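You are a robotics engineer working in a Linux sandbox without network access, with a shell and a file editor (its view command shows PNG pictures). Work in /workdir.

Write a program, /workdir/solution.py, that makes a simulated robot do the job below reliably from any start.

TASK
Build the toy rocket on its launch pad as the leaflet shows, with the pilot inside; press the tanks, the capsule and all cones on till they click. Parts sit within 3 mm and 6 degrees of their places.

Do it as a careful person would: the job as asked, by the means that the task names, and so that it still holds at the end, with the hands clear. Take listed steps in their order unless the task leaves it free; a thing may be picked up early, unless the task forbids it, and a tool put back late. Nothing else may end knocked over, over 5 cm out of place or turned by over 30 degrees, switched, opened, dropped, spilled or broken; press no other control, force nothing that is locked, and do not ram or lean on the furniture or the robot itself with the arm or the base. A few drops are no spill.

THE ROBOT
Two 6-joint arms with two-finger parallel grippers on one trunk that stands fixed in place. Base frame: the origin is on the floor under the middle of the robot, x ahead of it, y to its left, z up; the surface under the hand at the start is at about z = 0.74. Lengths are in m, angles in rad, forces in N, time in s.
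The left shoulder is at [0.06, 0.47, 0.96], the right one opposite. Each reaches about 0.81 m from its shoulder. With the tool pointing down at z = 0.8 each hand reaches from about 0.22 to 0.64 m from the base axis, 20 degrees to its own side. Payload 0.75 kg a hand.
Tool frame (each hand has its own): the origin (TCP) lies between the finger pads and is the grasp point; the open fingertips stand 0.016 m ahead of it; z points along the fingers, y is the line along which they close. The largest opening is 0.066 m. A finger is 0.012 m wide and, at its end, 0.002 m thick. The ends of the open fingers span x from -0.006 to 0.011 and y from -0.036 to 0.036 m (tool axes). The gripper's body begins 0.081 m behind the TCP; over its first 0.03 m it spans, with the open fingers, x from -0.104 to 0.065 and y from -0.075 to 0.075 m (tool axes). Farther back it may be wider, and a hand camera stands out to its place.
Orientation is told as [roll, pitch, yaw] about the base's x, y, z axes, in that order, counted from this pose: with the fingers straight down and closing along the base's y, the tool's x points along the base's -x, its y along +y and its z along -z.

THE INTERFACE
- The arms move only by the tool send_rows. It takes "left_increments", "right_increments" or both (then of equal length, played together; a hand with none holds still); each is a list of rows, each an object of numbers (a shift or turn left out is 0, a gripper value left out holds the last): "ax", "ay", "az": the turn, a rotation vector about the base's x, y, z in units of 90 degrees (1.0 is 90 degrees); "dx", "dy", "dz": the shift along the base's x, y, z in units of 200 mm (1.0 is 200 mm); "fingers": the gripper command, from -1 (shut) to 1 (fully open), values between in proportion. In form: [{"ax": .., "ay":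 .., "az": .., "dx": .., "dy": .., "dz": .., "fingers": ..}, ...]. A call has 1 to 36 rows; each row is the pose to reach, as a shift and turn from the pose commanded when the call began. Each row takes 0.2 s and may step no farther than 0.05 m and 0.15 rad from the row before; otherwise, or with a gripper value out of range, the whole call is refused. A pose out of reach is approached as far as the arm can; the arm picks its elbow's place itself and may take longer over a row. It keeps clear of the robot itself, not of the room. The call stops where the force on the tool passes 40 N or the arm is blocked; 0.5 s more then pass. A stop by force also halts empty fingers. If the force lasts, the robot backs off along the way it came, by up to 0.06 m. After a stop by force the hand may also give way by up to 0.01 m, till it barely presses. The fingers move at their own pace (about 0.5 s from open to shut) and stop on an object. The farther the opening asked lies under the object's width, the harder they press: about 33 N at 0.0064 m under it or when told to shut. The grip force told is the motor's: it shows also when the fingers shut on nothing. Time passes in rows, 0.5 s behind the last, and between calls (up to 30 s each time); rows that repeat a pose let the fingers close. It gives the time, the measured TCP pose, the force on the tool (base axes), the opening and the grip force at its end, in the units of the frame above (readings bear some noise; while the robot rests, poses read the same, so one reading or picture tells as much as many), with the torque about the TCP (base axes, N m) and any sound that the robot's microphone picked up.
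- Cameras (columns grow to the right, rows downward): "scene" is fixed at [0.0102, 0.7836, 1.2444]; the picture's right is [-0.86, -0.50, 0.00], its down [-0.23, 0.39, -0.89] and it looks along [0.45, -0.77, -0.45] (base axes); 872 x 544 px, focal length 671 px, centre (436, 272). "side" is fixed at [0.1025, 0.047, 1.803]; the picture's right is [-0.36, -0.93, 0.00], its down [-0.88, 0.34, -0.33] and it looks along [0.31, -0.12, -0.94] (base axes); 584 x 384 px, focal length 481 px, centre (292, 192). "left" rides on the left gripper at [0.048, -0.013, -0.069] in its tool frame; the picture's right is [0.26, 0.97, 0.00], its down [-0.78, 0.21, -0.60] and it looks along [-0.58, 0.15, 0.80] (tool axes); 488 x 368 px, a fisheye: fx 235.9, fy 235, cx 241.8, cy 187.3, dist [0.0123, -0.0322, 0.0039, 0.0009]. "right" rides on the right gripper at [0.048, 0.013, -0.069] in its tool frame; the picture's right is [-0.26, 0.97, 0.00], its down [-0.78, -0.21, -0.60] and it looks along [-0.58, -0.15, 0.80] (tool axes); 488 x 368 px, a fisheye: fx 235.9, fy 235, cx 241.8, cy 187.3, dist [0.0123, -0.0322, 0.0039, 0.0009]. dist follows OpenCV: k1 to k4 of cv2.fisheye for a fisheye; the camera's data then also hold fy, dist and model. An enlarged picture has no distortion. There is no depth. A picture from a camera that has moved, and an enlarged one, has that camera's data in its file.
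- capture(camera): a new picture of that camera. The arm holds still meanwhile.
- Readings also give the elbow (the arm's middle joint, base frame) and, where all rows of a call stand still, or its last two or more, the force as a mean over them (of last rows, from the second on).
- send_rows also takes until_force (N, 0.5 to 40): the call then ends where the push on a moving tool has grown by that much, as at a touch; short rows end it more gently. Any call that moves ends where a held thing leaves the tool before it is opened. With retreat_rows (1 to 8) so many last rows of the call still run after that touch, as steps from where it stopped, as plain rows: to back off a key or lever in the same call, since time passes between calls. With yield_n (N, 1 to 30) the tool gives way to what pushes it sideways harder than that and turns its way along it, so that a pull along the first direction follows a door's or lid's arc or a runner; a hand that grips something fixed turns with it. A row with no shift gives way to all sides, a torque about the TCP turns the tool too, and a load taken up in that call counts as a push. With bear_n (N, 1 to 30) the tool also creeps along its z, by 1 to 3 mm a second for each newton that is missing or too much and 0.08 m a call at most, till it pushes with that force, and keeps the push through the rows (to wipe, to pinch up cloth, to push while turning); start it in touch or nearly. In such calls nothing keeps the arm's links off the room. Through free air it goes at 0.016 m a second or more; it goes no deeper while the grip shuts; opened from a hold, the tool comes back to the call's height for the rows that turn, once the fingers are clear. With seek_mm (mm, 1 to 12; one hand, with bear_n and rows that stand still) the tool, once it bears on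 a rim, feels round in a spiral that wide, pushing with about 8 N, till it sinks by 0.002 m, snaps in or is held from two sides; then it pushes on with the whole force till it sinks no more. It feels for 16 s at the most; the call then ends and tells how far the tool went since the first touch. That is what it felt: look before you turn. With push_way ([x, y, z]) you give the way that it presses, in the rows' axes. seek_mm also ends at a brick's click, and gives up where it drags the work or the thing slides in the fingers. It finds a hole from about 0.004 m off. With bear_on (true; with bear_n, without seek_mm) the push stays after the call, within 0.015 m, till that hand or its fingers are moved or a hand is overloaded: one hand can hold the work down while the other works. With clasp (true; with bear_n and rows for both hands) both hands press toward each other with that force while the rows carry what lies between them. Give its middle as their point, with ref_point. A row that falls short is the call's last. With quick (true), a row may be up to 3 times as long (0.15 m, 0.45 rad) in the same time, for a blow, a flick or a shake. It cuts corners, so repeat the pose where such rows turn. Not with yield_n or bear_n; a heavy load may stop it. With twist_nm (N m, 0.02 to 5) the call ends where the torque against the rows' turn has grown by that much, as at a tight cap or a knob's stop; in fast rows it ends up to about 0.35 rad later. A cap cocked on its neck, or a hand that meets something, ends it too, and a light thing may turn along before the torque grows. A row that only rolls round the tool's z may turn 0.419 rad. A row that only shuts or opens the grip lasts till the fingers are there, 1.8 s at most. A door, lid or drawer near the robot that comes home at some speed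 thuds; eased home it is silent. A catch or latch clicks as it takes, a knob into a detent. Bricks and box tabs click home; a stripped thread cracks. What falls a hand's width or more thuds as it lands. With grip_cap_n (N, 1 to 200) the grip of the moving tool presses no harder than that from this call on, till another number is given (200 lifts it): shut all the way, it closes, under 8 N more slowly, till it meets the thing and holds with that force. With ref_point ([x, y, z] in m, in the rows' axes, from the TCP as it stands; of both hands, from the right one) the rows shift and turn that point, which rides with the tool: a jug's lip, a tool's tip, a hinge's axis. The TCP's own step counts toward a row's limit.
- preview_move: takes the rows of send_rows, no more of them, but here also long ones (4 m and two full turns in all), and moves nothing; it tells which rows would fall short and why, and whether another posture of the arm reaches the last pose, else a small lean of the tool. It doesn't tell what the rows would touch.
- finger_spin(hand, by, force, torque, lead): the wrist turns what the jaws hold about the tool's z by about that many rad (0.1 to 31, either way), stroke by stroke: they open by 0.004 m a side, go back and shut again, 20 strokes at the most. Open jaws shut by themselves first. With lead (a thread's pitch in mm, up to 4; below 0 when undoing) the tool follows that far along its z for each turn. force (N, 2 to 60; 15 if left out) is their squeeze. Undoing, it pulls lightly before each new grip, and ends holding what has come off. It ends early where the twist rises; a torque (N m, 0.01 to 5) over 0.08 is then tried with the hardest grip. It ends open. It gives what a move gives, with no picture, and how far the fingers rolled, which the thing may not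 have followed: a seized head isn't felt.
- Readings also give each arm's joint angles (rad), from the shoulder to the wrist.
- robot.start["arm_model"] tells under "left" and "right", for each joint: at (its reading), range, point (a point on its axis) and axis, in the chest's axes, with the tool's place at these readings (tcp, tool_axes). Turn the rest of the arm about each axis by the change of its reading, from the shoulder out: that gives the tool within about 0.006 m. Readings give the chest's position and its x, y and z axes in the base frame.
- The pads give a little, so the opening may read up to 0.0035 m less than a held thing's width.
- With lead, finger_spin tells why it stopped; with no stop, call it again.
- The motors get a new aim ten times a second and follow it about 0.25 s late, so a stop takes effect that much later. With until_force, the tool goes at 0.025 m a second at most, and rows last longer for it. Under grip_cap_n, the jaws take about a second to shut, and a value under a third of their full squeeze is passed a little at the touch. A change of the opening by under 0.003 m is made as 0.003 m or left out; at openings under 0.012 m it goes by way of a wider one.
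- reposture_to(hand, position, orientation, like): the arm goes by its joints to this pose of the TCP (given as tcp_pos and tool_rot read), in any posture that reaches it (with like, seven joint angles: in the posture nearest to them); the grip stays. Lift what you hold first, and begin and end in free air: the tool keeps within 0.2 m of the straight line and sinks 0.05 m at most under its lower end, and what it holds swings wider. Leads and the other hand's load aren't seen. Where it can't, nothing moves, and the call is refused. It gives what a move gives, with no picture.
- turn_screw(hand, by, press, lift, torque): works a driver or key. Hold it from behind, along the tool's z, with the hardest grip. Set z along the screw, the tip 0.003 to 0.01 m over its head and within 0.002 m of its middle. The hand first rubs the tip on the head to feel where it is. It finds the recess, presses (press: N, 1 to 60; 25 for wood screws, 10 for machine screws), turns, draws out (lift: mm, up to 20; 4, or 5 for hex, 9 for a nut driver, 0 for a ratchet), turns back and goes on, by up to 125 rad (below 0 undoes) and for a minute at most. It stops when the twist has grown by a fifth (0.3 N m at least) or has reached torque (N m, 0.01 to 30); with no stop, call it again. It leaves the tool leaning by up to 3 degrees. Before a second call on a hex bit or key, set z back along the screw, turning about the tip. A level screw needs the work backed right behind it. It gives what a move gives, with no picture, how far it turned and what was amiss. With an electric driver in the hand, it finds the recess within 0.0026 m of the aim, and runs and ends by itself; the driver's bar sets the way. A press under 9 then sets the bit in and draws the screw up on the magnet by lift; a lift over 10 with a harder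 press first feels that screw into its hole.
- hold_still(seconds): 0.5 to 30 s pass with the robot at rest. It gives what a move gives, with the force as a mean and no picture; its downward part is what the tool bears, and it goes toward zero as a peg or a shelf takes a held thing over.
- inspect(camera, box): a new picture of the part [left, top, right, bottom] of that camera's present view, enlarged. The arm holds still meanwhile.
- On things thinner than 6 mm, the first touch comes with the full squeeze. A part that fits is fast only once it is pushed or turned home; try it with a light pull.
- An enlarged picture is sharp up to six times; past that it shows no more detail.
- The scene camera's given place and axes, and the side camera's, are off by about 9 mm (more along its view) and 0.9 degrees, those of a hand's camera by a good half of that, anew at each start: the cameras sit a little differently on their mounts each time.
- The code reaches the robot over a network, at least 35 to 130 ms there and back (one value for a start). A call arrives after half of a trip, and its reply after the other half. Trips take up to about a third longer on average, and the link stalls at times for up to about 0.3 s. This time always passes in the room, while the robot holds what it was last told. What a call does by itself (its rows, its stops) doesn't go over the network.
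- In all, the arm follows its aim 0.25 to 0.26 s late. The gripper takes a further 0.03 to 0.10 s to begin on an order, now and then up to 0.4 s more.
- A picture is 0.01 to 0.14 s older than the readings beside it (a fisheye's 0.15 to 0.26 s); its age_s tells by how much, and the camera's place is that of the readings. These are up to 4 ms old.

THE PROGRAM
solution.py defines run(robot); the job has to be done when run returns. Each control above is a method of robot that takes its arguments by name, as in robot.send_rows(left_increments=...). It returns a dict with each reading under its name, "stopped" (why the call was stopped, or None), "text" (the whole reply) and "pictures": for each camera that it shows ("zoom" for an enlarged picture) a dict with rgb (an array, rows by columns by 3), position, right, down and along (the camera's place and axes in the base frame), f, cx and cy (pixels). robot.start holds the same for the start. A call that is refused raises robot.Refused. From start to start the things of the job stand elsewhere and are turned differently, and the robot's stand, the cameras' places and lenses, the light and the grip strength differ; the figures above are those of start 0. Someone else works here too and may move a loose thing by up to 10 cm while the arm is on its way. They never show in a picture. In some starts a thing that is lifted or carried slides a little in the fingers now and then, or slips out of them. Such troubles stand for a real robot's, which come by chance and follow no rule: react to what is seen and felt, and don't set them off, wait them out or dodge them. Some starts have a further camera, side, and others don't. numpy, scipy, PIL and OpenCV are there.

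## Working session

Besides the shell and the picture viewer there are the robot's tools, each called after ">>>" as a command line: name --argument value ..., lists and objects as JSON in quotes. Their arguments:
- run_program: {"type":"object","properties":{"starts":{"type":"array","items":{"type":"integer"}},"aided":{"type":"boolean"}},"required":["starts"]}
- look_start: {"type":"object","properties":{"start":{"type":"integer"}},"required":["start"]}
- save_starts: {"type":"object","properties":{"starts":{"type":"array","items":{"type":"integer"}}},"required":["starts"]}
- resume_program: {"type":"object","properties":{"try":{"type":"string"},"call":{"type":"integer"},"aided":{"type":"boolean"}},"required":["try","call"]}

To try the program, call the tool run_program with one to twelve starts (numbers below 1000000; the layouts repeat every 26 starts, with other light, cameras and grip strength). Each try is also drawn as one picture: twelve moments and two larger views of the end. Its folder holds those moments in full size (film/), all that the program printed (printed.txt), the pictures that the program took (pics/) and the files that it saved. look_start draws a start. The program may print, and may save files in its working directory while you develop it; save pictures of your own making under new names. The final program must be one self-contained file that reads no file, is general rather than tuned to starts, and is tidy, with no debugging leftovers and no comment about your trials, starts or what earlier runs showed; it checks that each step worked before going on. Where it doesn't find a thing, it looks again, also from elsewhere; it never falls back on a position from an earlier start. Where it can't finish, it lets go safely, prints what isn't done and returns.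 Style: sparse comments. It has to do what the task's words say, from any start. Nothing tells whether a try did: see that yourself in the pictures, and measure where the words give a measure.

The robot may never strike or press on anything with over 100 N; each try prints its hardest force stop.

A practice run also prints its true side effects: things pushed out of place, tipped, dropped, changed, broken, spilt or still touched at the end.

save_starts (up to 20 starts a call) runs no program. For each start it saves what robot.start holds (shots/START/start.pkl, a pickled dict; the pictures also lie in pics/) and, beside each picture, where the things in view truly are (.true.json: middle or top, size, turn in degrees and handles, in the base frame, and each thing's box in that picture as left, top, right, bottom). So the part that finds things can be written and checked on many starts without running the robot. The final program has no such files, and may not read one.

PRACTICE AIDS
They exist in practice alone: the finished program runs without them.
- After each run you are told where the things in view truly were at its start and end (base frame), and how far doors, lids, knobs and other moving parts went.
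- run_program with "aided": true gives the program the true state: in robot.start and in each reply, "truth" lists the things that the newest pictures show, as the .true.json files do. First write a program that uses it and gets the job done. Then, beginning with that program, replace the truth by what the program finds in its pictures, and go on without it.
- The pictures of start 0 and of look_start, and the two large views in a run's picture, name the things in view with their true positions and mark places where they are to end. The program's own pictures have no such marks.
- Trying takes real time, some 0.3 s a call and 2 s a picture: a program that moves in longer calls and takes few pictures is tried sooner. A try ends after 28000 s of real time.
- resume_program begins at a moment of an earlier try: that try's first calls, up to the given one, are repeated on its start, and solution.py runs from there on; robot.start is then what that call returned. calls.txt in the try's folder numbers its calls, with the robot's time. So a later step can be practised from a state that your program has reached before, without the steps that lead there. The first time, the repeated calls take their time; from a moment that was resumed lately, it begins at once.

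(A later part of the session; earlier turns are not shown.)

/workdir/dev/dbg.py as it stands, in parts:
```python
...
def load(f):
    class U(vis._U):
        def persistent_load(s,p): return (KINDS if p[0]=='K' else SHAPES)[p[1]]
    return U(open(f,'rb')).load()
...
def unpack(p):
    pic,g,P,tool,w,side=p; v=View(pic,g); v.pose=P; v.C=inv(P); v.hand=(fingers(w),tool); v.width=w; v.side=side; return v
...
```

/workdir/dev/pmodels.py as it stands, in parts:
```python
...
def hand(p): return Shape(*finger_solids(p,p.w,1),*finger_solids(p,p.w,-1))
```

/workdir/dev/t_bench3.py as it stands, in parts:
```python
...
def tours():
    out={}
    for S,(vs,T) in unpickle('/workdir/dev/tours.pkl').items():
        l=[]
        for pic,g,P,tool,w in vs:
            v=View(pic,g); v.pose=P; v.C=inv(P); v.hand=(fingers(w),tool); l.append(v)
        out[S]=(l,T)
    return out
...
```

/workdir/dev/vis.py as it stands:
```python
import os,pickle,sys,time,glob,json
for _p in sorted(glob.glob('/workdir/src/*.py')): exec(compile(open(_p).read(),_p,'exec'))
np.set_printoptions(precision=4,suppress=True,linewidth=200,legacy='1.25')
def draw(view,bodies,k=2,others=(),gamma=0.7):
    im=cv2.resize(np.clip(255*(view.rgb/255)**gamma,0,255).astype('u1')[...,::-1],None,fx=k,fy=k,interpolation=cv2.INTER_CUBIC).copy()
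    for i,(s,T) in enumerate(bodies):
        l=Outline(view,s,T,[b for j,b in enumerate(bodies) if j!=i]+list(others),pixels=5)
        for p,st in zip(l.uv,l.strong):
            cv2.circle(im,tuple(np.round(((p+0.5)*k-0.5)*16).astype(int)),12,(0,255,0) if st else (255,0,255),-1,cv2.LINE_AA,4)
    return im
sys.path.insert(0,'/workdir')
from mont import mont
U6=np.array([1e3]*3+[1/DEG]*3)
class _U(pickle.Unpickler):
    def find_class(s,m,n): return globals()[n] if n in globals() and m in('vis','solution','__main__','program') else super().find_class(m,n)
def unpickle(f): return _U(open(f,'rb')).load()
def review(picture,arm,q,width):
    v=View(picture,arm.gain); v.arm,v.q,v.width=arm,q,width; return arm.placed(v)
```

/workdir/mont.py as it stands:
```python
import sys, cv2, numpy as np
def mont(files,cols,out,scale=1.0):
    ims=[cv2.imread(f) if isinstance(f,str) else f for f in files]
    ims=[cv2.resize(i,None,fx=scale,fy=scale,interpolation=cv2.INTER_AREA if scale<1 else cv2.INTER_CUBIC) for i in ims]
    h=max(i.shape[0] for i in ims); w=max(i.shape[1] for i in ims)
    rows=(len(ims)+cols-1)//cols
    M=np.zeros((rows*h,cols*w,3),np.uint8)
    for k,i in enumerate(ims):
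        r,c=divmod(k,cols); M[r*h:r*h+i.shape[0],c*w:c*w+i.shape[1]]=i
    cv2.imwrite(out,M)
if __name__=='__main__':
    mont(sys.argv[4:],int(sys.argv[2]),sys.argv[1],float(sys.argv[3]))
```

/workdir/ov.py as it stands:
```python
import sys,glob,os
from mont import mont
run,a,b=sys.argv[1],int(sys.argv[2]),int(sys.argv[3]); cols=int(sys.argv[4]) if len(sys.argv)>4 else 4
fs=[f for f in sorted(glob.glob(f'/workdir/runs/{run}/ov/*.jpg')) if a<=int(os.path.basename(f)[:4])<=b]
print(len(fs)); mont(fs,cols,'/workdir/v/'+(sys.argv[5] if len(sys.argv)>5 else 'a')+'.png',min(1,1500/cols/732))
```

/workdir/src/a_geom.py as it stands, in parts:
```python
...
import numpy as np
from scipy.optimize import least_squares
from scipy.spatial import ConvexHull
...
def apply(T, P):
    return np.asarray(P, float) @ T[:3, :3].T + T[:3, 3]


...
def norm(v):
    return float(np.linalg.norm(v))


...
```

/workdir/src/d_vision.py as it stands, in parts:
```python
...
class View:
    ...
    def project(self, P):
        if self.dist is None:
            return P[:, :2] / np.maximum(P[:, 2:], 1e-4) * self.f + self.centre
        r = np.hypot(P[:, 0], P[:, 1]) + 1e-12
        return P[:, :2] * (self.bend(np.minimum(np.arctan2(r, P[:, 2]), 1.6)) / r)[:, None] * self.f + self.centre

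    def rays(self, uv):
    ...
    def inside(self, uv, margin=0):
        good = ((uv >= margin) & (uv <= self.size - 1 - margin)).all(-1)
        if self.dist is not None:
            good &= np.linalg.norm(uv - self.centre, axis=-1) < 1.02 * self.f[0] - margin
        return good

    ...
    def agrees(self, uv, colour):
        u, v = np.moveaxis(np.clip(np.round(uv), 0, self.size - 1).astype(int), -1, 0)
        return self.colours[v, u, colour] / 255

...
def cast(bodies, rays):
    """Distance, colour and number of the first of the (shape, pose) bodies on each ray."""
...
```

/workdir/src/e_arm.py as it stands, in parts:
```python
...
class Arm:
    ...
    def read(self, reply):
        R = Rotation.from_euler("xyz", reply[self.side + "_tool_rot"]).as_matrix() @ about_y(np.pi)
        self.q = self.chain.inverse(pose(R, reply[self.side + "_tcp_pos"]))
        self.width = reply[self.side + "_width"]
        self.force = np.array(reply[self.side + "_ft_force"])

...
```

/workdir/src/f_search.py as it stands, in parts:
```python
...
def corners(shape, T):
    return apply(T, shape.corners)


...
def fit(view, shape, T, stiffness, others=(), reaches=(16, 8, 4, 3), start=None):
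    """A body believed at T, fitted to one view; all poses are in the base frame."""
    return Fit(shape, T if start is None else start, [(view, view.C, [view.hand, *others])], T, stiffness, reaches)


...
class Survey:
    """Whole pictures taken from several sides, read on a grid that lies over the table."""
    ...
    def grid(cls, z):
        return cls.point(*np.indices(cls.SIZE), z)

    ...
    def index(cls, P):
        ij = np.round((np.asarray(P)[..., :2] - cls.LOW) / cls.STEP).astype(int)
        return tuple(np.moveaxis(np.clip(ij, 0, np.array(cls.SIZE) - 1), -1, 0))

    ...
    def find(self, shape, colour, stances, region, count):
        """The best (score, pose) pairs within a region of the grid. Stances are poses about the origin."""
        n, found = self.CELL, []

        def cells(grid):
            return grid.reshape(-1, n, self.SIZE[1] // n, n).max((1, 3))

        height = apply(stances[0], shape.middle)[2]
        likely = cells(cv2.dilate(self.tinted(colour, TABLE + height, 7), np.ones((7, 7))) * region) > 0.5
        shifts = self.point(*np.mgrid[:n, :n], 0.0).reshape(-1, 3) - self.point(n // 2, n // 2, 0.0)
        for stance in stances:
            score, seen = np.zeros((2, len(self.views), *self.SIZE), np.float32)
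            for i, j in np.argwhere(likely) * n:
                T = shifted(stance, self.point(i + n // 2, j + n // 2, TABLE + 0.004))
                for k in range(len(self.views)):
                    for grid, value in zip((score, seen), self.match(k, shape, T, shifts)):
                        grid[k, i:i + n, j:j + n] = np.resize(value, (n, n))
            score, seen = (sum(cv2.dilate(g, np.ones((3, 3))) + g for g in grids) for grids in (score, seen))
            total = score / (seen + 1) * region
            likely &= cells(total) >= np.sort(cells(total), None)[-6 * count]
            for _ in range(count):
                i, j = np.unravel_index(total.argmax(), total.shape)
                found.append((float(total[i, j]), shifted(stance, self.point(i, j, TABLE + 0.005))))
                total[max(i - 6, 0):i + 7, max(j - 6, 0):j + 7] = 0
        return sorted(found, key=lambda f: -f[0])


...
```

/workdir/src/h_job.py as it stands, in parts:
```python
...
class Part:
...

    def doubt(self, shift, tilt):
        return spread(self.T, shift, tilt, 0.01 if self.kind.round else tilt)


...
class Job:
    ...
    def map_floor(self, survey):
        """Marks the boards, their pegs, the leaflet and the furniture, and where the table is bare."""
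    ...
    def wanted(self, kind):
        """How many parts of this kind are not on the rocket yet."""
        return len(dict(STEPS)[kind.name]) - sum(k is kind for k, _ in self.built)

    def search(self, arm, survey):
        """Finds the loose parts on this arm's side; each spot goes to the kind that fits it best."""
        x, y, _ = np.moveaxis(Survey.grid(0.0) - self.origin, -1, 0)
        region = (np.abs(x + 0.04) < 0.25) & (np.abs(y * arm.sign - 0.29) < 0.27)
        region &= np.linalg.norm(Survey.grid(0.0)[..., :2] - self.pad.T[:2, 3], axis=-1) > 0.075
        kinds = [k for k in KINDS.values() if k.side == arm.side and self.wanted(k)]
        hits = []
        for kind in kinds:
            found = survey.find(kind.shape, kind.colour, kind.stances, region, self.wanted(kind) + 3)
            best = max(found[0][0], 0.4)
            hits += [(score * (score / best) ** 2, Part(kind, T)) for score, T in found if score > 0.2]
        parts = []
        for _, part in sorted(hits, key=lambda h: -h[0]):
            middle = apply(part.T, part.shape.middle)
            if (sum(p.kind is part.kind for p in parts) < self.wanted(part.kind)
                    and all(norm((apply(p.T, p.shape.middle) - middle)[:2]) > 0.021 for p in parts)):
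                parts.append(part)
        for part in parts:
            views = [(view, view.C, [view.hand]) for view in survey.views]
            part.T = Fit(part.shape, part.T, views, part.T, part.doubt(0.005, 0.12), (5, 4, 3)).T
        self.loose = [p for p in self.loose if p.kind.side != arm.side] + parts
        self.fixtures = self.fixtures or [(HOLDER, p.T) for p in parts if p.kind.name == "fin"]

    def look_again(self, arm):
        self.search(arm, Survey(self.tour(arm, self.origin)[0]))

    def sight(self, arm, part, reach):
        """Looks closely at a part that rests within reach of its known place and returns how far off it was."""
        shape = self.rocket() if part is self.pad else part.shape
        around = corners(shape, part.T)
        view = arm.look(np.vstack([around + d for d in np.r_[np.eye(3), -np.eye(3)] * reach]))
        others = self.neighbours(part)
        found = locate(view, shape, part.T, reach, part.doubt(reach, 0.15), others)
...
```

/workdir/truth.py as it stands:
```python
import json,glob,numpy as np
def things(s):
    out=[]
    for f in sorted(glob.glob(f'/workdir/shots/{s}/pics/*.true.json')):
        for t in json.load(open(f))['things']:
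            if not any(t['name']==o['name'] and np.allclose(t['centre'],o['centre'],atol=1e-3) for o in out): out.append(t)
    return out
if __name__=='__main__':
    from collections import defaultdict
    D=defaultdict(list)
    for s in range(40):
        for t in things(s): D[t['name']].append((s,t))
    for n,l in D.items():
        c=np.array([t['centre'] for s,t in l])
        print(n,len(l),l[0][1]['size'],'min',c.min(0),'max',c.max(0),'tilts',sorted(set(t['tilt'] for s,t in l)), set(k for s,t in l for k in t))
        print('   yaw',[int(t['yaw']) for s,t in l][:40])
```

View /workdir/start0/pics/000_scene.png

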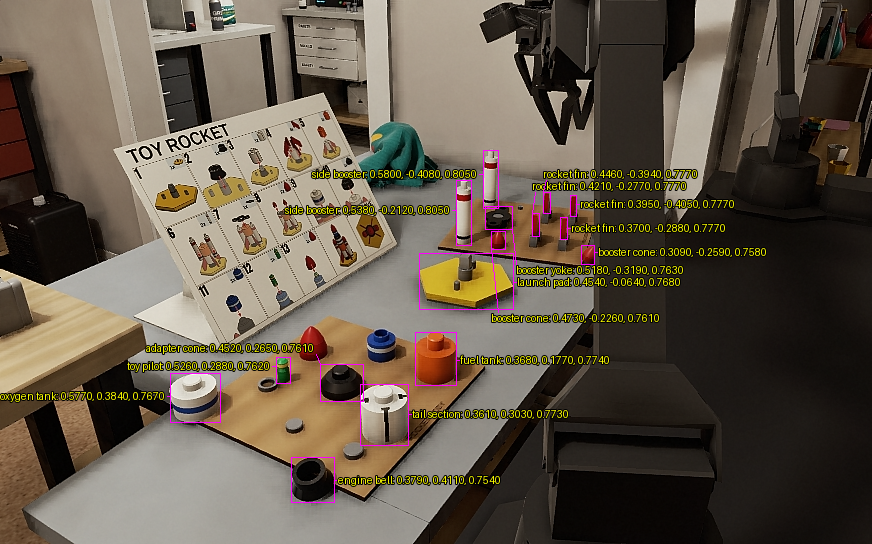

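```bash
cd /workdir; cat dev/t_bench3.py dev/t_search.py dev/main_tour.py dev/wrap.py; python - <<'E'
from truth import things
for t in things(0): print(t)
E
cat runs/025_start0/printed.txt | head -40
```

```text
from vis import *
def tours():
    out={}
    for S,(vs,T) in unpickle('/workdir/dev/tours.pkl').items():
        l=[]
        for pic,g,P,tool,w in vs:
            v=View(pic,g); v.pose=P; v.C=inv(P); v.hand=(fingers(w),tool); l.append(v)
        out[S]=(l,T)
    return out
def corner(m,origin):
    K=np.zeros((81,81),np.float32); K[34:,34:]=-1; K[40:,40:]=1; K[46:,46:]=0
    sc=cv2.filter2D((m-0.5).astype('f4'),-1,K/np.abs(K).sum())
    x,y,_=np.moveaxis(Survey.grid(0.0)-origin,-1,0)
    sc[(np.abs(x-0.12)>0.15)|(np.abs(y-0.43)>0.12)]=-1
    i,j=np.unravel_index(sc.argmax(),sc.shape); return Survey.point(i-.5,j-.5,0)[:2],sc.max()
if __name__=='__main__':
  ims=[]
  for S,(views,T) in tours().items():
    s=Survey(views[:5]); g=s.tinted(WHITE,TABLE)
    for v in s.views:
        rgb=v.rgb; top,low=rgb.max(2),rgb.min(2); sat=(top-low)/(top+10); hue=cv2.cvtColor(rgb,cv2.COLOR_RGB2HSV)[...,0]
        v.colours[...,0]=ramp(np.abs(hue-43),14,7)*ramp(sat,.1,.18)*ramp(top,90,130)
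    p=s.tinted(0,0.863)
    a,b=corner(1-g,T[:3,3]),corner(p,T[:3,3]); print(S,a,b,b[0]-a[0])
    i0,j0=s.index(T[:3,3]+[-0.1,0.2,0])
    im=np.hstack([m[i0:i0+140,j0:j0+120][::-1,::-1] for m in(g,p)]); ims.append(cv2.cvtColor((im*255).astype('u1'),cv2.COLOR_GRAY2BGR))
  mont(ims,4,'/workdir/v/a.png',1.4)
from vis import *
from truth import things
NAMES={'bell':'engine bell','tail':'tail section','fin':'rocket fin','fuel':'fuel tank','booster':'side booster','yoke':'booster yoke','cone':'booster cone','oxygen':'oxygen tank','adapter':'adapter cone','capsule':'capsule','pilot':'toy pilot','nose':'nose'}
def yaws(n,period): return [upright((0,0,0),k*period/n) for k in range(n)]
I=[np.eye(4)]
K={'left':[('bell',BLACK,.01,I,1),('tail',WHITE,.04,yaws(3,np.pi/2),1),('fuel',ORANGE,.025,I,1),('oxygen',WHITE,.03,I,1),('adapter',BLACK,.015,I,1),('capsule',BLUE,.015,I,1),('pilot',GREEN,.015,I,1),('nose',RED,.02,I,1)],
'right':[('booster',RED,.095,I,2),('yoke',BLACK,.023,[shifted(T,.015*UP) for T in yaws(12,np.pi)],1),('cone',RED,.015,I,2),('fin',RED,.04,[T@upright((-.015,0,0.001)) for T in yaws(12,2*np.pi)],4)]}
for S in map(int,sys.argv[1:]):
  arms,vs,mark=unpickle(f'/workdir/runs/012_start{S}/log.pkl')
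  for k,arm in enumerate(arms):
    arm.flaws[6:12]=0; find_fingers(arm,[review(*v) for v in vs[5*k:5*k+5]])
  calibrate(arms,[mark]); print(S,mark.T[:3,3],(np.array(mark.misses())*1e3).round(1))
  tr=things(S)
  for k,arm in enumerate(arms):
    views=[review(*v) for v in vs[5*k:5*k+5]]
    p=mark.T[:2,3]; ys=sorted([p[1]+arm.sign*0.06,p[1]+arm.sign*0.54])
    t=time.time(); se=Search(views,(p[0]-.27,ys[0]),(p[0]+.2,ys[1]))
    for kind,col,h,st,n in K[arm.side]:
        t=time.time(); r=se.find(SHAPES[kind],col,h,st,n+2)
        c=[np.array(x['centre']) for x in tr if NAMES[kind] in x['name']]
        out=[];o=[]
        for sc,T in r:
            m=apply(T,SHAPES[kind].middle)
            if any(norm(m-x)<0.025 for x in o): continue
            o.append(m)
            out.append(f"{sc:.2f}:{min([norm((m-x)[:2]) for x in c] or [-.001])*1000:.0f}")
        print('  ',kind,out[:n+2],round(time.time()-t,1))
import sys; sys.path.insert(0,'/workdir/dev')
from dbg import *
def run(robot):
    job,fresh=begin(robot); ST['ov']=False; L=[]
    Job.search=lambda self,arm,survey: L.extend(pack(v) for v in survey.views)
    try:
        job.explore()
        pickle.dump((L,job.pad.T),open('tour.pkl','wb'))
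        print((np.array(job.marks[0].misses())*1e3).round(1),round(job.wall,3),resource.getrusage(0).ru_maxrss>>10)
    except Exception: print(traceback.format_exc()[-200:])
import re,time
class Logged:
    """dev wrapper: counts calls, prints unusual reply text"""
    STD=re.compile(r'^(clock|left_|right_|chest|(left|right) joints allow|stops so far)')
    def __init__(s,robot,n=0): s.r=robot; s.start=robot.start; s.Refused=robot.Refused; s.n=n; s.t=0; s.quiet=False
    def __getattr__(s,k):
        if k.startswith('__') or k=='r': raise AttributeError(k)
        f=getattr(s.r,k)
        def call(**kw):
            t=time.time(); s.n+=1; r=f(**kw); s.t+=time.time()-t
            if k not in('capture','inspect'):
                x=[l for l in r['text'].split('\n') if l.strip() and not s.STD.match(l)]
                if x: print(f'   [{s.n} {k}]',' | '.join(x)[:300])
            return r
        return call
{'name': 'launch pad', 'centre': [0.454, -0.064, 0.768], 'size': [0.139, 0.16, 0.057], 'yaw': -80.0, 'tilt': 0, 'foot_top_z': [0.74, 0.797], 'box': [158, 118, 233, 198]}
{'name': 'engine bell', 'centre': [0.379, 0.411, 0.754], 'size': [0.044, 0.044, 0.02], 'yaw': 82.0, 'tilt': 11, 'foot_top_z': [0.739, 0.769], 'box': [406, 183, 423, 203]}
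{'name': 'tail section', 'centre': [0.361, 0.303, 0.773], 'size': [0.051, 0.051, 0.054], 'yaw': -5.0, 'tilt': 0, 'foot_top_z': [0.746, 0.8], 'box': [375, 159, 407, 194]}
{'name': 'rocket fin', 'centre': [0.37, -0.288, 0.777], 'size': [0.043, 0.009, 0.062], 'yaw': -78.0, 'tilt': 0, 'foot_top_z': [0.746, 0.807], 'box': [73, 94, 93, 108]}
{'name': 'rocket fin', 'centre': [0.395, -0.405, 0.777], 'size': [0.043, 0.009, 0.062], 'yaw': -78.0, 'tilt': 0, 'foot_top_z': [0.746, 0.807], 'box': [34, 101, 51, 114]}
{'name': 'rocket fin', 'centre': [0.421, -0.277, 0.777], 'size': [0.043, 0.009, 0.062], 'yaw': -78.0, 'tilt': 0, 'foot_top_z': [0.746, 0.807], 'box': [78, 120, 97, 137]}
{'name': 'rocket fin', 'centre': [0.446, -0.394, 0.777], 'size': [0.043, 0.009, 0.062], 'yaw': -78.0, 'tilt': 0, 'foot_top_z': [0.746, 0.807], 'box': [39, 124, 55, 138]}
{'name': 'side booster', 'centre': [0.538, -0.212, 0.805], 'size': [0.026, 0.026, 0.119], 'yaw': -78.0, 'tilt': 0, 'foot_top_z': [0.746, 0.865]}
{'name': 'side booster', 'centre': [0.58, -0.408, 0.805], 'size': [0.026, 0.026, 0.119], 'yaw': -78.0, 'tilt': 0, 'foot_top_z': [0.746, 0.865]}
{'name': 'booster yoke', 'centre': [0.518, -0.319, 0.763], 'size': [0.108, 0.052, 0.006], 'yaw': -78.0, 'tilt': 0, 'foot_top_z': [0.76, 0.766]}
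{'name': 'toy pilot', 'centre': [0.526, 0.288, 0.762], 'size': [0.015, 0.015, 0.032], 'yaw': -69.0, 'tilt': 0, 'foot_top_z': [0.746, 0.778]}
{'name': 'fuel tank', 'centre': [0.368, 0.177, 0.774], 'size': [0.052, 0.052, 0.056], 'yaw': -90.0, 'tilt': 0, 'foot_top_z': [0.746, 0.802], 'box': [320, 142, 355, 176]}
{'name': 'booster cone', 'centre': [0.473, -0.226, 0.761], 'size': [0.026, 0.026, 0.03], 'yaw': -78.0, 'tilt': 0, 'foot_top_z': [0.746, 0.776]}
{'name': 'booster cone', 'centre': [0.309, -0.259, 0.758], 'size': [0.026, 0.026, 0.03], 'yaw': -41.0, 'tilt': 17, 'foot_top_z': [0.738, 0.778], 'box': [92, 57, 113, 77]}
{'name': 'oxygen tank', 'centre': [0.577, 0.384, 0.767], 'size': [0.052, 0.052, 0.042], 'yaw': -15.0, 'tilt': 0, 'foot_top_z': [0.746, 0.788], 'box': [359, 240, 376, 263]}
{'name': 'adapter cone', 'centre': [0.452, 0.265, 0.761], 'size': [0.052, 0.052, 0.03], 'yaw': -90.0, 'tilt': 0, 'foot_top_z': [0.746, 0.776]}
[0.1 1.5 0.3 0.5] -0.64 242
```

```bash
cd /workdir; cat > dev/t_s2.py <<'E'
from dbg import *
from truth import things
NAMES={'bell':'engine bell','tail':'tail section','fin':'rocket fin','fuel':'fuel tank','booster':'side booster','yoke':'booster yoke','cone':'booster cone','oxygen':'oxygen tank','adapter':'adapter cone','capsule':'capsule','pilot':'toy pilot','nose':'nose'}
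class A:
    def __init__(s,side): s.side=side; s.sign=1 if side=='left' else -1
def tour(S):
    if S in (5,3,24,12,11,14,19,30):
        import t_bench3
        vs,T=t_bench3.tours()[S]
        for k,v in enumerate(vs): v.side='left' if k<5 else 'right'
        return vs,T
    L,T=unpickle(f'/workdir/runs/025_start{S}/tour.pkl'); return [unpack(p) for p in L],T
def mkjob(vs,T):
    job=Job.__new__(Job); job.loose,job.fixtures,job.built=[],[],[]; job.pad=Part(KINDS['pad'],T); job.origin=T[:3,3]
    job.map_floor(Survey(vs)); return job
def judge(S,job):
    tr=things(S); off=job.pad.T[:2,3]-[t for t in tr if t['name']=='launch pad'][0]['centre'][:2]; out=[]
    for p in job.loose:
        c=[np.array(x['centre'][:2])+off for x in tr if NAMES[p.kind.name] in x['name']]
        m=apply(p.T,p.shape.middle)[:2]
        d=min([norm(m-x) for x in c] or [0])
        if d>0.025: out.append(f'{p.kind.name} {d*1e3:.0f}')
    for k in KINDS.values():
        if k.side and sum(p.kind is k for p in job.loose)<job.wanted(k): out.append('missing '+k.name)
    return out
if __name__=='__main__':
  for S in map(int,sys.argv[1:]):
    vs,T=tour(S); job=mkjob(vs,T); t=time.time()
    for side in('left','right'): job.search(A(side),Survey([v for v in vs if v.side==side]))
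    print(S,judge(S,job),round(time.time()-t),flush=True)
E
cd dev; (python t_s2.py 0 1 2 4 6 7 8 10 13 > /tmp/a.txt &  python t_s2.py 15 5 3 24 12 11 14 19 30 > /tmp/b.txt; wait); cat /tmp/a.txt /tmp/b.txt
```

```text
0 [] 22
1 [] 30
2 [] 49
4 [] 34
6 [] 29
7 [] 31
8 [] 25
10 ['bell 142', 'adapter 277'] 27
13 [] 26
15 [] 21
5 [] 33
3 [] 53
24 ['booster 363'] 29
12 [] 26
11 [] 29
14 [] 28
19 [] 31
30 [] 24
```

```bash
cd /workdir/dev; cat > t_s3.py <<'E'
from t_s2 import *
def filled(view,shape,T):
    X=apply(view.C,corners(shape,T)); uv=view.project(X)
    lo,hi=uv.min(0),uv.max(0)
    g=np.stack(np.meshgrid(*[np.linspace(a,b,24) for a,b in zip(lo,hi)]),-1).reshape(-1,2)
    g=g[view.inside(g,2)]
    d,c,w=cast([(shape,view.C@T),(view.hand[0],view.C@view.hand[1])],view.rays(g))
    a=view.agrees(g,c)[w==0]
    return a.sum()*np.prod(hi-lo)/576,len(a)*np.prod(hi-lo)/576
out={}
for S in map(int,sys.argv[2:]):
    vs,T=tour(S); job=mkjob(vs,T)
    tr=things(S); off=T[:2,3]-[t for t in tr if t['name']=='launch pad'][0]['centre'][:2]
    for side in('left','right'):
        arm=A(side); survey=Survey([v for v in vs if v.side==side])
        x, y, _ = np.moveaxis(Survey.grid(0.0) - job.origin, -1, 0)
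        region = (np.abs(x + 0.04) < 0.25) & (np.abs(y * arm.sign - 0.29) < 0.27)
        region &= np.linalg.norm(Survey.grid(0.0)[..., :2] - T[:2, 3], axis=-1) > 0.075
        for kind in [k for k in KINDS.values() if k.side==side]:
            found=survey.find(kind.shape,kind.colour,kind.stances,region,job.wanted(kind)+3); seen=[]
            for sc,P in found:
                m=apply(P,kind.shape.middle)
                if any(norm(m-x)<0.021 for x in seen): continue
                seen.append(m)
                if len(seen)>job.wanted(kind)+3: break
                part=Part(kind,P)
                fs=[Fit(kind.shape,P,[(v,v.C,[v.hand])],P,part.doubt(0.005,0.12),(5,4,3)) for v in survey.views]
                fl=[filled(v,kind.shape,f.T) for v,f in zip(survey.views,fs)]
                near=min(tr,key=lambda t:norm(np.array(t['centre'][:2])+off-m[:2])); d=norm(np.array(near['centre'][:2])+off-m[:2])
                out.setdefault(S,[]).append((kind.name,sc,P,[(f.score,f.count) for f in fs],fl,near['name'] if d<0.022 else '-',job.floor[Survey.index(m)]))
pickle.dump(out,open(f'/tmp/cand{sys.argv[1]}.pkl','wb'))
E
(python t_s3.py a 0 1 2 4 6 7 8 10 13 &  python t_s3.py b 15 5 3 24 12 11 14 19 30; wait); cat > t_s4.py <<'E'
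from t_s2 import *
C=pickle.load(open('/tmp/canda.pkl','rb'))|pickle.load(open('/tmp/candb.pkl','rb'))
for name in NAMES:
    good,bad=[],[]
    for S,l in C.items():
        for i,(k,sc,P,fs,fl,near,floor) in enumerate([x for x in l if x[0]==name]):
            fs=np.array(fs); fl=np.array(fl); e=(fs[:,0]@fs[:,1])/(fs[:,1].sum()+10); f=fl[:,0].sum()/(fl[:,1].sum()+50)
            ok=NAMES[name] in near or (name in('capsule','nose') and i==0)
            (good if ok else bad).append((round(sc*e*f,2),round(sc,2),round(e,2),round(f,2),S,near[:6],round(floor,2)))
    print(name,len(good)); print('   worst good',sorted(good)[:4]); print('   best bad',sorted(bad)[::-1][:5])
E
python t_s4.py
```

```text
bell 18
   worst good [(0.24, 0.52, 0.64, 0.72, 12, 'engine', 0.75), (0.25, 0.54, 0.61, 0.76, 10, 'engine', 0.74), (0.28, 0.56, 0.65, 0.76, 4, 'engine', 0.75), (0.28, 0.57, 0.62, 0.78, 24, 'engine', 0.74)]
   best bad [(0.32, 0.61, 0.59, 0.91, 13, 'adapte', 0.74), (0.3, 0.59, 0.58, 0.87, 7, 'adapte', 0.75), (0.26, 0.55, 0.56, 0.84, 10, 'adapte', 0.75), (0.25, 0.55, 0.54, 0.85, 15, 'adapte', 0.75), (0.25, 0.54, 0.57, 0.81, 2, 'adapte', 0.75)]
tail 18
   worst good [(0.28, 0.48, 0.71, 0.84, 14, 'tail s', 0.75), (0.3, 0.52, 0.69, 0.84, 5, 'tail s', 0.75), (0.31, 0.51, 0.71, 0.86, 24, 'tail s', 0.75), (0.32, 0.49, 0.71, 0.91, 0, 'tail s', 0.74)]
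   best bad [(0.24, 0.51, 0.56, 0.85, 3, 'oxygen', 0.74), (0.23, 0.47, 0.56, 0.88, 12, 'oxygen', 0.74), (0.22, 0.49, 0.54, 0.82, 10, 'oxygen', 0.74), (0.21, 0.47, 0.54, 0.82, 0, 'oxygen', 0.74), (0.2, 0.44, 0.53, 0.87, 13, 'oxygen', 0.74)]
fin 75
   worst good [(0.04, 0.33, 0.35, 0.36, 5, 'rocket', 0.75), (0.09, 0.36, 0.46, 0.55, 15, 'rocket', 0.75), (0.11, 0.48, 0.41, 0.58, 11, 'rocket', 0.75), (0.18, 0.42, 0.57, 0.75, 10, 'rocket', 0.75)]
   best bad [(0.15, 0.41, 0.52, 0.7, 5, 'booste', 0.75), (0.13, 0.44, 0.44, 0.68, 11, 'booste', 0.75), (0.12, 0.42, 0.44, 0.62, 2, 'booste', 0.74), (0.12, 0.38, 0.5, 0.66, 6, 'booste', 0.74), (0.11, 0.38, 0.43, 0.65, 11, '-', 0.75)]
fuel 35
   worst good [(0.01, 0.17, 0.21, 0.35, 0, 'fuel t', 0.75), (0.02, 0.18, 0.23, 0.42, 8, 'fuel t', 0.75), (0.02, 0.19, 0.21, 0.42, 8, 'fuel t', 0.75), (0.02, 0.2, 0.26, 0.43, 14, 'fuel t', 0.75)]
   best bad [(0.06, 0.24, 0.34, 0.69, 15, '-', 0.75), (0.06, 0.22, 0.41, 0.67, 19, '-', 0.75), (0.05, 0.22, 0.37, 0.64, 5, '-', 0.75), (0.04, 0.24, 0.29, 0.61, 3, '-', 0.75), (0.04, 0.22, 0.29, 0.65, 24, '-', 0.75)]
booster 36
   worst good [(0.2, 0.39, 0.68, 0.77, 10, 'side b', 0.75), (0.21, 0.4, 0.67, 0.78, 30, 'side b', 0.75), (0.26, 0.45, 0.68, 0.86, 10, 'side b', 0.75), (0.26, 0.45, 0.69, 0.83, 12, 'side b', 0.75)]
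   best bad [(0.16, 0.47, 0.42, 0.83, 24, '-', 0.74), (0.14, 0.36, 0.46, 0.82, 4, '-', 0.89), (0.12, 0.36, 0.41, 0.84, 12, '-', 0.74), (0.12, 0.33, 0.46, 0.8, 19, '-', 0.89), (0.12, 0.33, 0.46, 0.8, 1, '-', 0.81)]
yoke 22
   worst good [(0.04, 0.23, 0.32, 0.6, 6, 'booste', 0.75), (0.05, 0.27, 0.36, 0.53, 8, 'booste', 0.75), (0.06, 0.27, 0.35, 0.61, 8, 'booste', 0.75), (0.06, 0.3, 0.32, 0.65, 7, 'booste', 0.75)]
   best bad [(0.17, 0.34, 0.53, 0.91, 30, '-', 0.74), (0.16, 0.41, 0.4, 0.97, 3, '-', 0.88), (0.15, 0.35, 0.47, 0.91, 0, '-', 0.74), (0.14, 0.38, 0.39, 0.93, 11, '-', 0.88), (0.14, 0.33, 0.47, 0.88, 30, '-', 0.74)]
cone 36
   worst good [(0.17, 0.49, 0.62, 0.54, 19, 'booste', 0.74), (0.27, 0.54, 0.64, 0.78, 11, 'booste', 0.75), (0.28, 0.52, 0.64, 0.84, 12, 'booste', 0.74), (0.28, 0.53, 0.7, 0.77, 30, 'booste', 0.74)]
   best bad [(0.16, 0.48, 0.57, 0.6, 11, 'rocket', 0.75), (0.14, 0.4, 0.56, 0.61, 2, '-', 0.75), (0.13, 0.42, 0.54, 0.58, 0, 'rocket', 0.75), (0.12, 0.44, 0.49, 0.54, 4, 'rocket', 0.75), (0.12, 0.41, 0.46, 0.64, 2, 'rocket', 0.75)]
oxygen 18
   worst good [(0.19, 0.41, 0.56, 0.84, 8, 'oxygen', 0.74), (0.21, 0.4, 0.62, 0.84, 5, 'oxygen', 0.74), (0.21, 0.41, 0.6, 0.84, 7, 'oxygen', 0.74), (0.23, 0.43, 0.62, 0.86, 15, 'oxygen', 0.74)]
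   best bad [(0.28, 0.49, 0.64, 0.91, 3, 'tail s', 0.75), (0.26, 0.49, 0.6, 0.88, 6, 'tail s', 0.74), (0.26, 0.46, 0.63, 0.9, 15, 'tail s', 0.75), (0.26, 0.45, 0.64, 0.91, 13, 'tail s', 0.74), (0.25, 0.47, 0.61, 0.88, 11, 'tail s', 0.74)]
adapter 18
   worst good [(0.17, 0.43, 0.64, 0.63, 0, 'adapte', 0.75), (0.18, 0.44, 0.64, 0.64, 5, 'adapte', 0.75), (0.21, 0.44, 0.69, 0.69, 4, 'adapte', 0.75), (0.22, 0.47, 0.67, 0.7, 24, 'adapte', 0.75)]
   best bad [(0.21, 0.47, 0.56, 0.8, 7, 'engine', 0.74), (0.21, 0.47, 0.48, 0.92, 10, '-', 0.86), (0.19, 0.45, 0.46, 0.9, 10, '-', 0.86), (0.18, 0.47, 0.41, 0.94, 15, '-', 0.86), (0.18, 0.44, 0.43, 0.93, 1, '-', 0.86)]
capsule 18
   worst good [(0.14, 0.37, 0.61, 0.62, 0, '-', 0.75), (0.14, 0.38, 0.6, 0.62, 8, '-', 0.75), (0.14, 0.39, 0.61, 0.58, 24, '-', 0.75), (0.15, 0.42, 0.62, 0.59, 12, '-', 0.75)]
   best bad [(0.02, 0.2, 0.28, 0.42, 13, '-', 0.75), (0.02, 0.19, 0.29, 0.3, 7, '-', 0.75), (0.02, 0.19, 0.26, 0.42, 11, '-', 0.75), (0.02, 0.19, 0.25, 0.43, 6, '-', 0.75), (0.02, 0.18, 0.26, 0.34, 5, '-', 0.75)]
pilot 41
   worst good [(0.0, 0.03, 0.15, 0.05, 1, 'toy pi', 0.75), (0.0, 0.04, 0.11, 0.08, 2, 'toy pi', 0.75), (0.0, 0.05, 0.11, 0.08, 24, 'toy pi', 0.75), (0.0, 0.05, 0.13, 0.15, 24, 'toy pi', 0.75)]
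   best bad [(0.01, 0.15, 0.35, 0.11, 2, '-', 0.75), (0.0, 0.13, 0.27, 0.14, 24, '-', 0.75), (0.0, 0.11, 0.24, 0.06, 11, '-', 0.75), (0.0, 0.1, 0.27, 0.1, 13, '-', 0.75), (0.0, 0.09, 0.19, 0.15, 8, '-', 0.75)]
nose 18
   worst good [(0.31, 0.54, 0.74, 0.78, 8, '-', 0.76), (0.35, 0.57, 0.7, 0.86, 5, '-', 0.75), (0.38, 0.62, 0.72, 0.86, 30, '-', 0.75), (0.39, 0.61, 0.73, 0.88, 4, '-', 0.75)]
   best bad [(0.07, 0.23, 0.48, 0.61, 11, '-', 0.76), (0.06, 0.3, 0.38, 0.53, 8, '-', 0.75), (0.06, 0.26, 0.43, 0.5, 15, '-', 0.75), (0.06, 0.2, 0.46, 0.63, 6, '-', 0.75), (0.06, 0.19, 0.46, 0.66, 7, '-', 0.78)]
```

```bash
cd /workdir/dev; cat > t_s5.py <<'E'
from t_s2 import *
from scipy.optimize import linear_sum_assignment
C=pickle.load(open('/tmp/canda.pkl','rb'))|pickle.load(open('/tmp/candb.pkl','rb'))
for pw in [(1,0,0),(0,1,0),(0.3,1,0),(0.5,2,0),(0.3,1,0.3),(0,2,0),(0.3,2,0)]:
  res=[]
  for S,l in C.items():
    for side in('left','right'):
        spots=[];H=[]
        L=[]
        for k,sc,P,fs,fl,near,floor in l:
            if KINDS[k].side!=side or floor>0.77: continue
            fs=np.array(fs); fl=np.array(fl); e=(fs[:,0]@fs[:,1])/(fs[:,1].sum()+10); f=fl[:,0].sum()/(fl[:,1].sum()+50)
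            L.append((max(sc,1e-3)**pw[0]*e**pw[1]*f**pw[2],k,P,near))
        for s,k,P,near in sorted(L,key=lambda x:-x[0]):
            m=apply(P,SHAPES[k].middle)[:2]
            j=next((j for j,x in enumerate(spots) if norm(x-m)<0.025),None)
            if j is None: spots.append(m); j=len(spots)-1
            H.append((k,j,s,near))
        rows=[n for n,ss in STEPS for _ in ss if KINDS[n].side==side]
        M=np.zeros((len(rows),len(spots))); ok=np.zeros(M.shape,bool)
        for k,j,s,near in H:
            for i,n in enumerate(rows):
                if n==k and s>M[i,j]: M[i,j]=s; ok[i,j]=NAMES[k] in near or k in('capsule','nose')
        I,J=linear_sum_assignment(-M); tot=M[I,J].sum()
        if not ok[I,J].all(): res.append((-1,S,[rows[i] for i,j in zip(I,J) if not ok[i,j]])); continue
        for i,j in zip(I,J):
            M2=M.copy(); M2[[n==rows[i] for n in rows],j]=0; I2,J2=linear_sum_assignment(-M2); res.append((round((tot-M2[I2,J2].sum())/M[i,j],2),S,rows[i]))
  print(pw,sorted(res)[:9])
E
python t_s5.py
```

```text
(1, 0, 0) [(-1, 7, ['booster']), (-1, 24, ['booster']), (0.05, 3, 'fin'), (0.07, 3, 'fin'), (0.08, 3, 'tail'), (0.09, 3, 'oxygen'), (0.1, 0, 'yoke'), (0.1, 7, 'oxygen'), (0.12, 0, 'fin')]
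(0, 1, 0) [(-1, 7, ['booster']), (0.25, 3, 'tail'), (0.25, 13, 'tail'), (0.25, 30, 'yoke'), (0.27, 0, 'tail'), (0.27, 15, 'tail'), (0.28, 0, 'yoke'), (0.28, 3, 'oxygen'), (0.28, 10, 'fin')]
(0.3, 1, 0) [(-1, 7, ['booster']), (0.27, 3, 'tail'), (0.29, 13, 'tail'), (0.31, 0, 'yoke'), (0.32, 0, 'tail'), (0.32, 3, 'oxygen'), (0.32, 10, 'fin'), (0.33, 3, 'fin'), (0.33, 15, 'tail')]
(0.5, 2, 0) [(-1, 7, ['booster']), (0.46, 3, 'tail'), (0.48, 13, 'tail'), (0.52, 0, 'yoke'), (0.52, 10, 'fin'), (0.53, 15, 'tail'), (0.54, 0, 'tail'), (0.55, 3, 'fin'), (0.56, 4, 'tail')]
(0.3, 1, 0.3) [(-1, 7, ['booster']), (0.26, 0, 'yoke'), (0.27, 3, 'tail'), (0.3, 13, 'tail'), (0.32, 0, 'tail'), (0.33, 3, 'oxygen'), (0.34, 4, 'tail'), (0.34, 15, 'tail'), (0.34, 30, 'yoke')]
(0, 2, 0) [(-1, 7, ['booster']), (0.43, 13, 'tail'), (0.44, 3, 'tail'), (0.44, 30, 'yoke'), (0.46, 15, 'tail'), (0.48, 0, 'tail'), (0.48, 10, 'fin'), (0.48, 19, 'yoke'), (0.48, 24, 'tail')]
(0.3, 2, 0) [(-1, 7, ['booster']), (0.45, 3, 'tail'), (0.46, 13, 'tail'), (0.5, 15, 'tail'), (0.51, 0, 'yoke'), (0.51, 10, 'fin'), (0.52, 0, 'tail'), (0.52, 30, 'yoke'), (0.53, 4, 'tail')]
```

```bash
cd /workdir; python - <<'E'
import re
p='src/h_job.py'; s=open(p).read()
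a=s.index('    def search(self, arm, survey):'); b=s.index('    def look_again(self, arm):')
s=s[:a]+'''    def search(self, arm, survey):
        """Finds the parts of this arm's side that are not known, and shares the likely spots out among them."""
        grid = Survey.grid(0.0)
        x, y, _ = np.moveaxis(grid - self.origin, -1, 0)
        region = (np.abs(x + 0.04) < 0.25) & (np.abs(y * arm.sign - 0.29) < 0.27) & (self.floor < TABLE + 0.1)
        self.loose = [p for p in self.loose if not (p.lost and p.kind.side == arm.side)]
        for part, radius in [(self.pad, 0.075)] + [(p, 0.02) for p in self.loose]:
            region &= np.linalg.norm((grid - part.middle())[..., :2], axis=-1) > radius
        kinds = [k for k in KINDS.values() if k.side == arm.side
                 for _ in range(self.wanted(k) - sum(p.kind is k for p in self.loose))]
        hits = []
        for kind in dict.fromkeys(kinds):
            for T in survey.find(kind.shape, kind.colour, kind.stances, region, kinds.count(kind) + 3):
                part = Part(kind, T)
                fits = [fit(view, kind.shape, T, part.doubt(0.005, 0.12), (), (5, 4, 3)) for view in survey.views]
                hits.append((sum(f.score * f.count for f in fits) / (sum(f.count for f in fits) + 10), part))
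        spots = []
        for score, part in sorted(hits, key=lambda h: -h[0]):
            spot = next((s for at, s in spots if norm((at - part.middle())[:2]) < 0.025), None)
            if spot is None:
                spots.append((part.middle(), spot := {}))
            spot.setdefault(part.kind, (score, part))
        table = np.array([[spot.get(kind, [0])[0] for _, spot in spots] for kind in kinds]).reshape(len(kinds), -1)
        views = [(view, view.C, [view.hand]) for view in survey.views]
        for i, j in zip(*linear_sum_assignment(-table ** 2)):
            if table[i, j] > 0.45:
                part = spots[j][1][kinds[i]][1]
                part.T = Fit(part.shape, part.T, views, part.T, part.doubt(0.005, 0.12), (5, 4, 3)).T
                self.loose.append(part)
        self.fixtures = self.fixtures or [(HOLDER, p.T) for p in self.loose if p.kind.name == "fin"]

'''+s[b:]
s=s.replace('''    def doubt(self, shift, tilt):''','''    def middle(self):
        return apply(self.T, self.shape.middle)

    def doubt(self, shift, tilt):''')
open(p,'w').write(s)
p='src/a_geom.py'; s=open(p).read()
s=s.replace('import least_squares','import least_squares, linear_sum_assignment'); open(p,'w').write(s)
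p='src/f_search.py'; s=open(p).read()
s=s.replace('''        """The best (score, pose) pairs within a region of the grid. Stances are poses about the origin."""''','''        """The likeliest poses at so many spots within a region of the grid. Stances are poses about the origin."""''')
s=s.replace('''        return sorted(found, key=lambda f: -f[0])
''','''        poses = []
        for score, T in sorted(found, key=lambda f: -f[0]):
            if score > 0.15 and all(norm(apply(T, shape.middle) - apply(S, shape.middle)) > 0.021 for S in poses):
                poses.append(T)
        return poses[:count]
''')
open(p,'w').write(s)
E
cd dev; (python t_s2.py 0 1 2 4 6 7 8 10 13 > /tmp/a.txt &  python t_s2.py 15 5 3 24 12 11 14 19 30 > /tmp/b.txt; wait); cat /tmp/a.txt /tmp/b.txt; cd ..; python ov.py 024_start9 530 552 3; tail -20 runs/024_start9/log.txt
```

```text
0 [] 29
1 [] 28
2 [] 24
4 [] 20
6 [] 20
7 [] 21
8 [] 21
10 [] 20
13 [] 20
15 [] 31
5 [] 28
3 [] 24
24 [] 20
12 [] 19
11 [] 21
14 [] 21
19 [] 21
30 [] 18
6
Trouble: the capsule is not where it was.
Trouble: the capsule is not where it was.
Traceback (most recent call last):
  File "solution.py", line 16, in run
    job.persist(job.add,kind,s); save(job,kind.name)
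    ~~~~~~~~~~~^^^^^^^^^^^^^^^^
  File "/workdir/src/h_job.py", line 461, in persist
    raise last
  File "/workdir/src/h_job.py", line 457, in persist
    return step(*arguments)
  File "/workdir/src/h_job.py", line 399, in add
    self.take(arm, part, lambda: plan(part)[1])
    ~~~~~~~~~^^^^^^^^^^^^^^^^^^^^^^^^^^^^^^^^^^
  File "/workdir/src/h_job.py", line 221, in take
    self.sight(arm, part, 0.004)
    ~~~~~~~~~~^^^^^^^^^^^^^^^^^^
  File "/workdir/src/h_job.py", line 197, in sight
    raise Trouble(f"the {part.kind.name} is not where it was")
vis.Trouble: the capsule is not where it was
```

View /workdir/v/a.png

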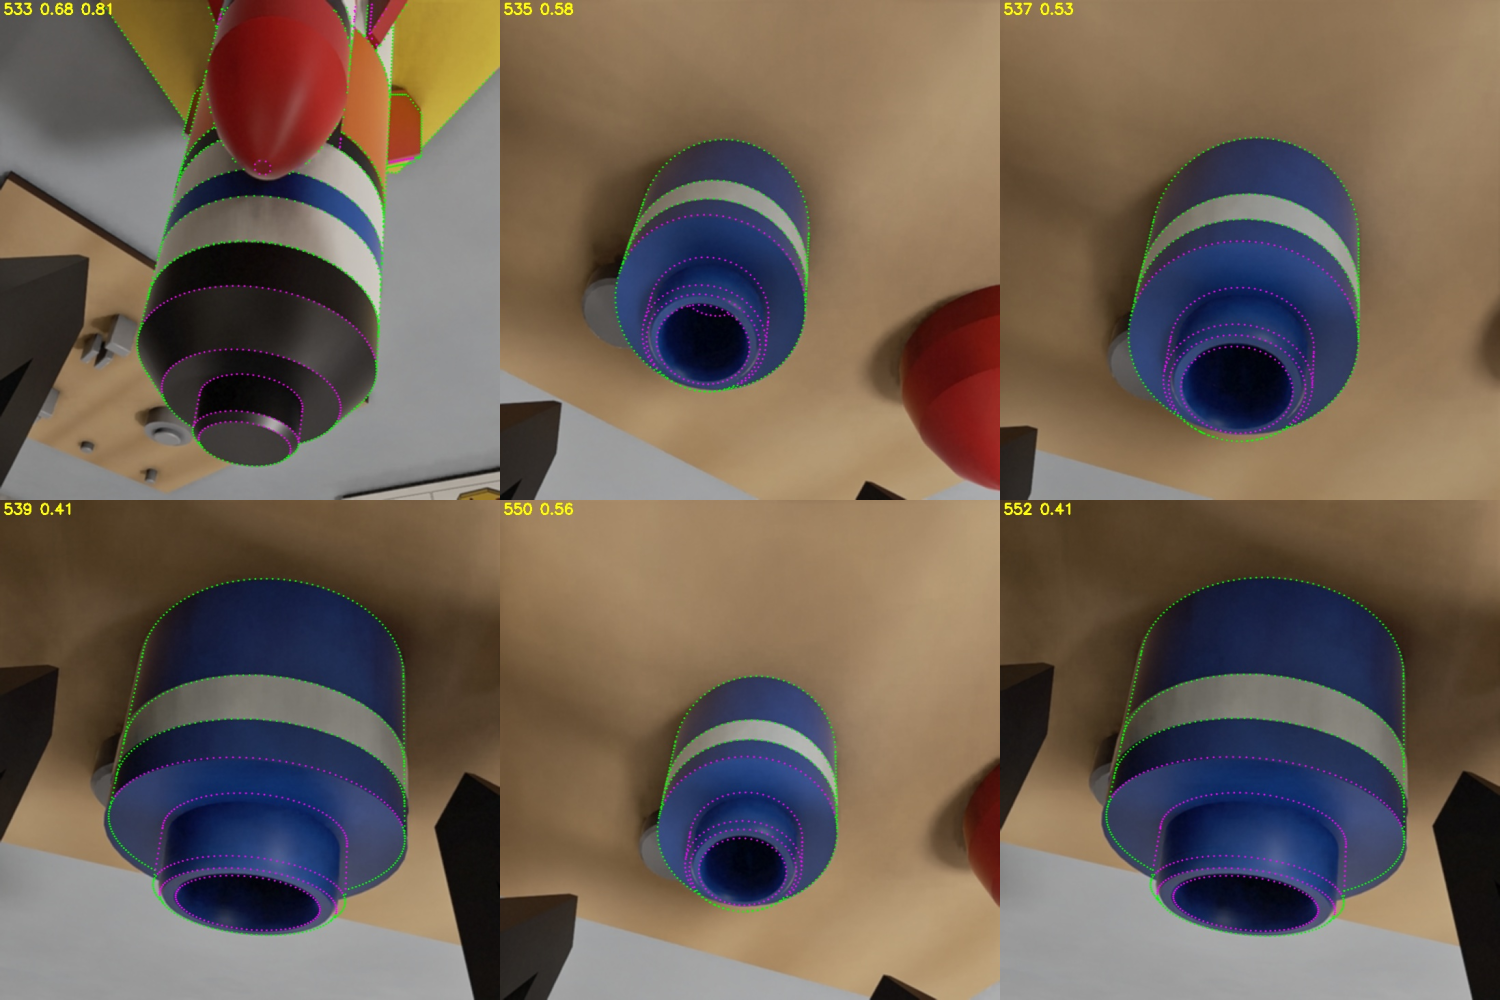

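```bash
cd /workdir/dev; cat t_shape.py; sed -n 1,100p pmodels.py | grep -n -i -A6 "capsule\|pilot\|ogive" | head -60
```

```text
from pmodels import *
import json,glob
log=pickle.load(open('/workdir/runs/008_start3/log.pkl','rb'))
def pic(f):
    p={k:np.array(v) if isinstance(v,list) else v for k,v in json.load(open(f+'.json')).items()}; p['rgb']=cv2.imread(f+'.png')[...,::-1]; return p
Z=lambda i:pic('/workdir/runs/003_start0/pics/%03d_zoom'%i)
U=lambda x,y,yaw=0,z=0.746:upright([x,y,z],yaw*DEG)
def F(x,y,yaw): return U(x,y,yaw)@pose(None,[-0.0215,0,0])
jobs=dict(pad=[([50,51,52],U(.394,-.096,-73,.74)),([Z(6)],U(.454,-.064,-80,.74))],
 tail=[([26,27,28],U(.322,.217,-90)),([Z(7)],U(.361,.303,-5))],fuel=[([29,30,31],U(.322,.129)),([Z(7)],U(.368,.177))],
 bell=[([32,33,34],U(.27,.284,0,.745)),([Z(7)],U(.379,.411,0,.744))],oxy=[([35,36,37],U(.511,.342)),([Z(7)],U(.577,.384))],
 adapter=[([38,39,40],U(.436,.274)),([Z(7)],U(.452,.265))],pilot=[([41,42,43],U(.464,.122)),([Z(7)],U(.526,.288))],
 capsule=[([44,45,46],U(.404,.129)),([Z(7)],U(.452,.177))],nose=[([47,48,49],U(.523,.21)),([Z(7)],U(.535,.2))],
 yoke=[([59,60,61],U(.447,-.391,-107,.76))],cone=[([62,63,64],U(.368,-.49)),([Z(8)],U(.473,-.226))],
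 booster=[([65,66,67],U(.517,-.308)),([Z(8)],U(.538,-.212)),([Z(8)],U(.58,-.408))],
 fin=[([53,54,55],F(.334,-.291,-107)),([56,57,58],F(.298,-.406,-107))])
out=pickle.load(open('shapes.pkl','rb')) if os.path.exists('shapes.pkl') else {}
ims=[]
for n in sys.argv[1:]:
    S=make(n); obs=[]
    for ids,W in jobs[n]:
        for i in ids:
            v=View(log[i]['pic'] if isinstance(i,int) else i); hand=isinstance(i,int)
            f=locate(v,S,inv(v.told)@W,10*DEG if hand else 2*DEG,depths=(0.93,1,1.07) if hand else (1,)); obs.append([v,f.T,[]])
    p=shapefit(n,obs); out[n]=(p,[(o[1]) for o in obs]); S=make(n,p)
    ims+=[crop(v,S,T) for v,T,_ in (obs[-2:] if len(sys.argv)>2 else obs)]
pickle.dump(out,open('shapes.pkl','wb')); mont(ims,4 if len(ims)>6 else 3,'/workdir/v/a.png')
28:def capsule(p): return Shape(Lathe([(0,0,BLUE),(p.R,0,BLUE),(p.R,p.b0,WHITE),(p.R,p.b1,BLUE),(p.R,p.h,BLUE),(p.r,p.h,BLUE),(p.r,p.top-p.c,BLUE),(p.r-p.c,p.top,BLUE),(p.ri,p.top,BLUE),(p.ri,14,BLUE),(0,14,BLUE)]))
29:def ogive(p): return Shape(Lathe([(0,0,RED),(p.R,0,RED)]+[(p.rt+(p.R-p.rt)*(1-p.a*s-(1-p.a)*s**p.e),p.h+(p.top-p.h)*s,RED) for s in np.linspace(0,1,8)]+[(0,p.top,RED)]))
30-@model(fixed=('R',),R=19,h=10,top=44,rt=1.5,a=0.15,e=2.2)
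31:def nose(p): return ogive(p)
32-@model(fixed=('R',),R=13,h=9,top=30,rt=1.5,a=0.15,e=2.2)
33:def cone(p): return ogive(p)
34-@model(fixed=('top',),R=7.4,h=17,rn=5,zn=20,Rh=7.4,b0=23,b1=26.5,h2=28,rt=3.5,top=32,c=1)
35:def pilot(p): return Shape(Lathe([(0,0,GREEN),(p.R-p.c,0,GREEN),(p.R,p.c,GREEN),(p.R,p.h,GREEN),(p.rn,p.zn,GREEN),(p.Rh,p.b0,YELLOW),(p.Rh,p.b1,GREEN),(p.Rh,p.h2,GREEN),(p.rt,p.top,GREEN),(0,p.top,GREEN)]))
36-@model(fixed=('top',),R=13,k0=9,k1=15,r0=86,r1=98,h=105,top=119,r=5,c=1.3)
37-def booster(p): return Shape(Lathe([(0,0,WHITE),(p.R,0,WHITE),(p.R,p.k0,BLACK),(p.R,p.k1,WHITE),(p.R,p.r0,RED),(p.R,p.r1,WHITE),(p.R,p.h,WHITE)]+stud(p.r,p.h,p.top,p.c,WHITE)))
38-@model(fixed=('R',),R=22,r1=17,h=12,r2=17,top=20,ri=12.5)
39-def bell(p): return Shape(Lathe([(p.ri,0,BLACK),(p.R,0,BLACK),(p.r1,p.h,BLACK),(p.r2,p.top,BLACK),(p.ri,p.top,BLACK),(p.ri,0,BLACK)]))
40-@model(fixed=('R',),R=26,w=12,x=42,rh=6,rc=11,t=6)
41-def yoke(p):
```

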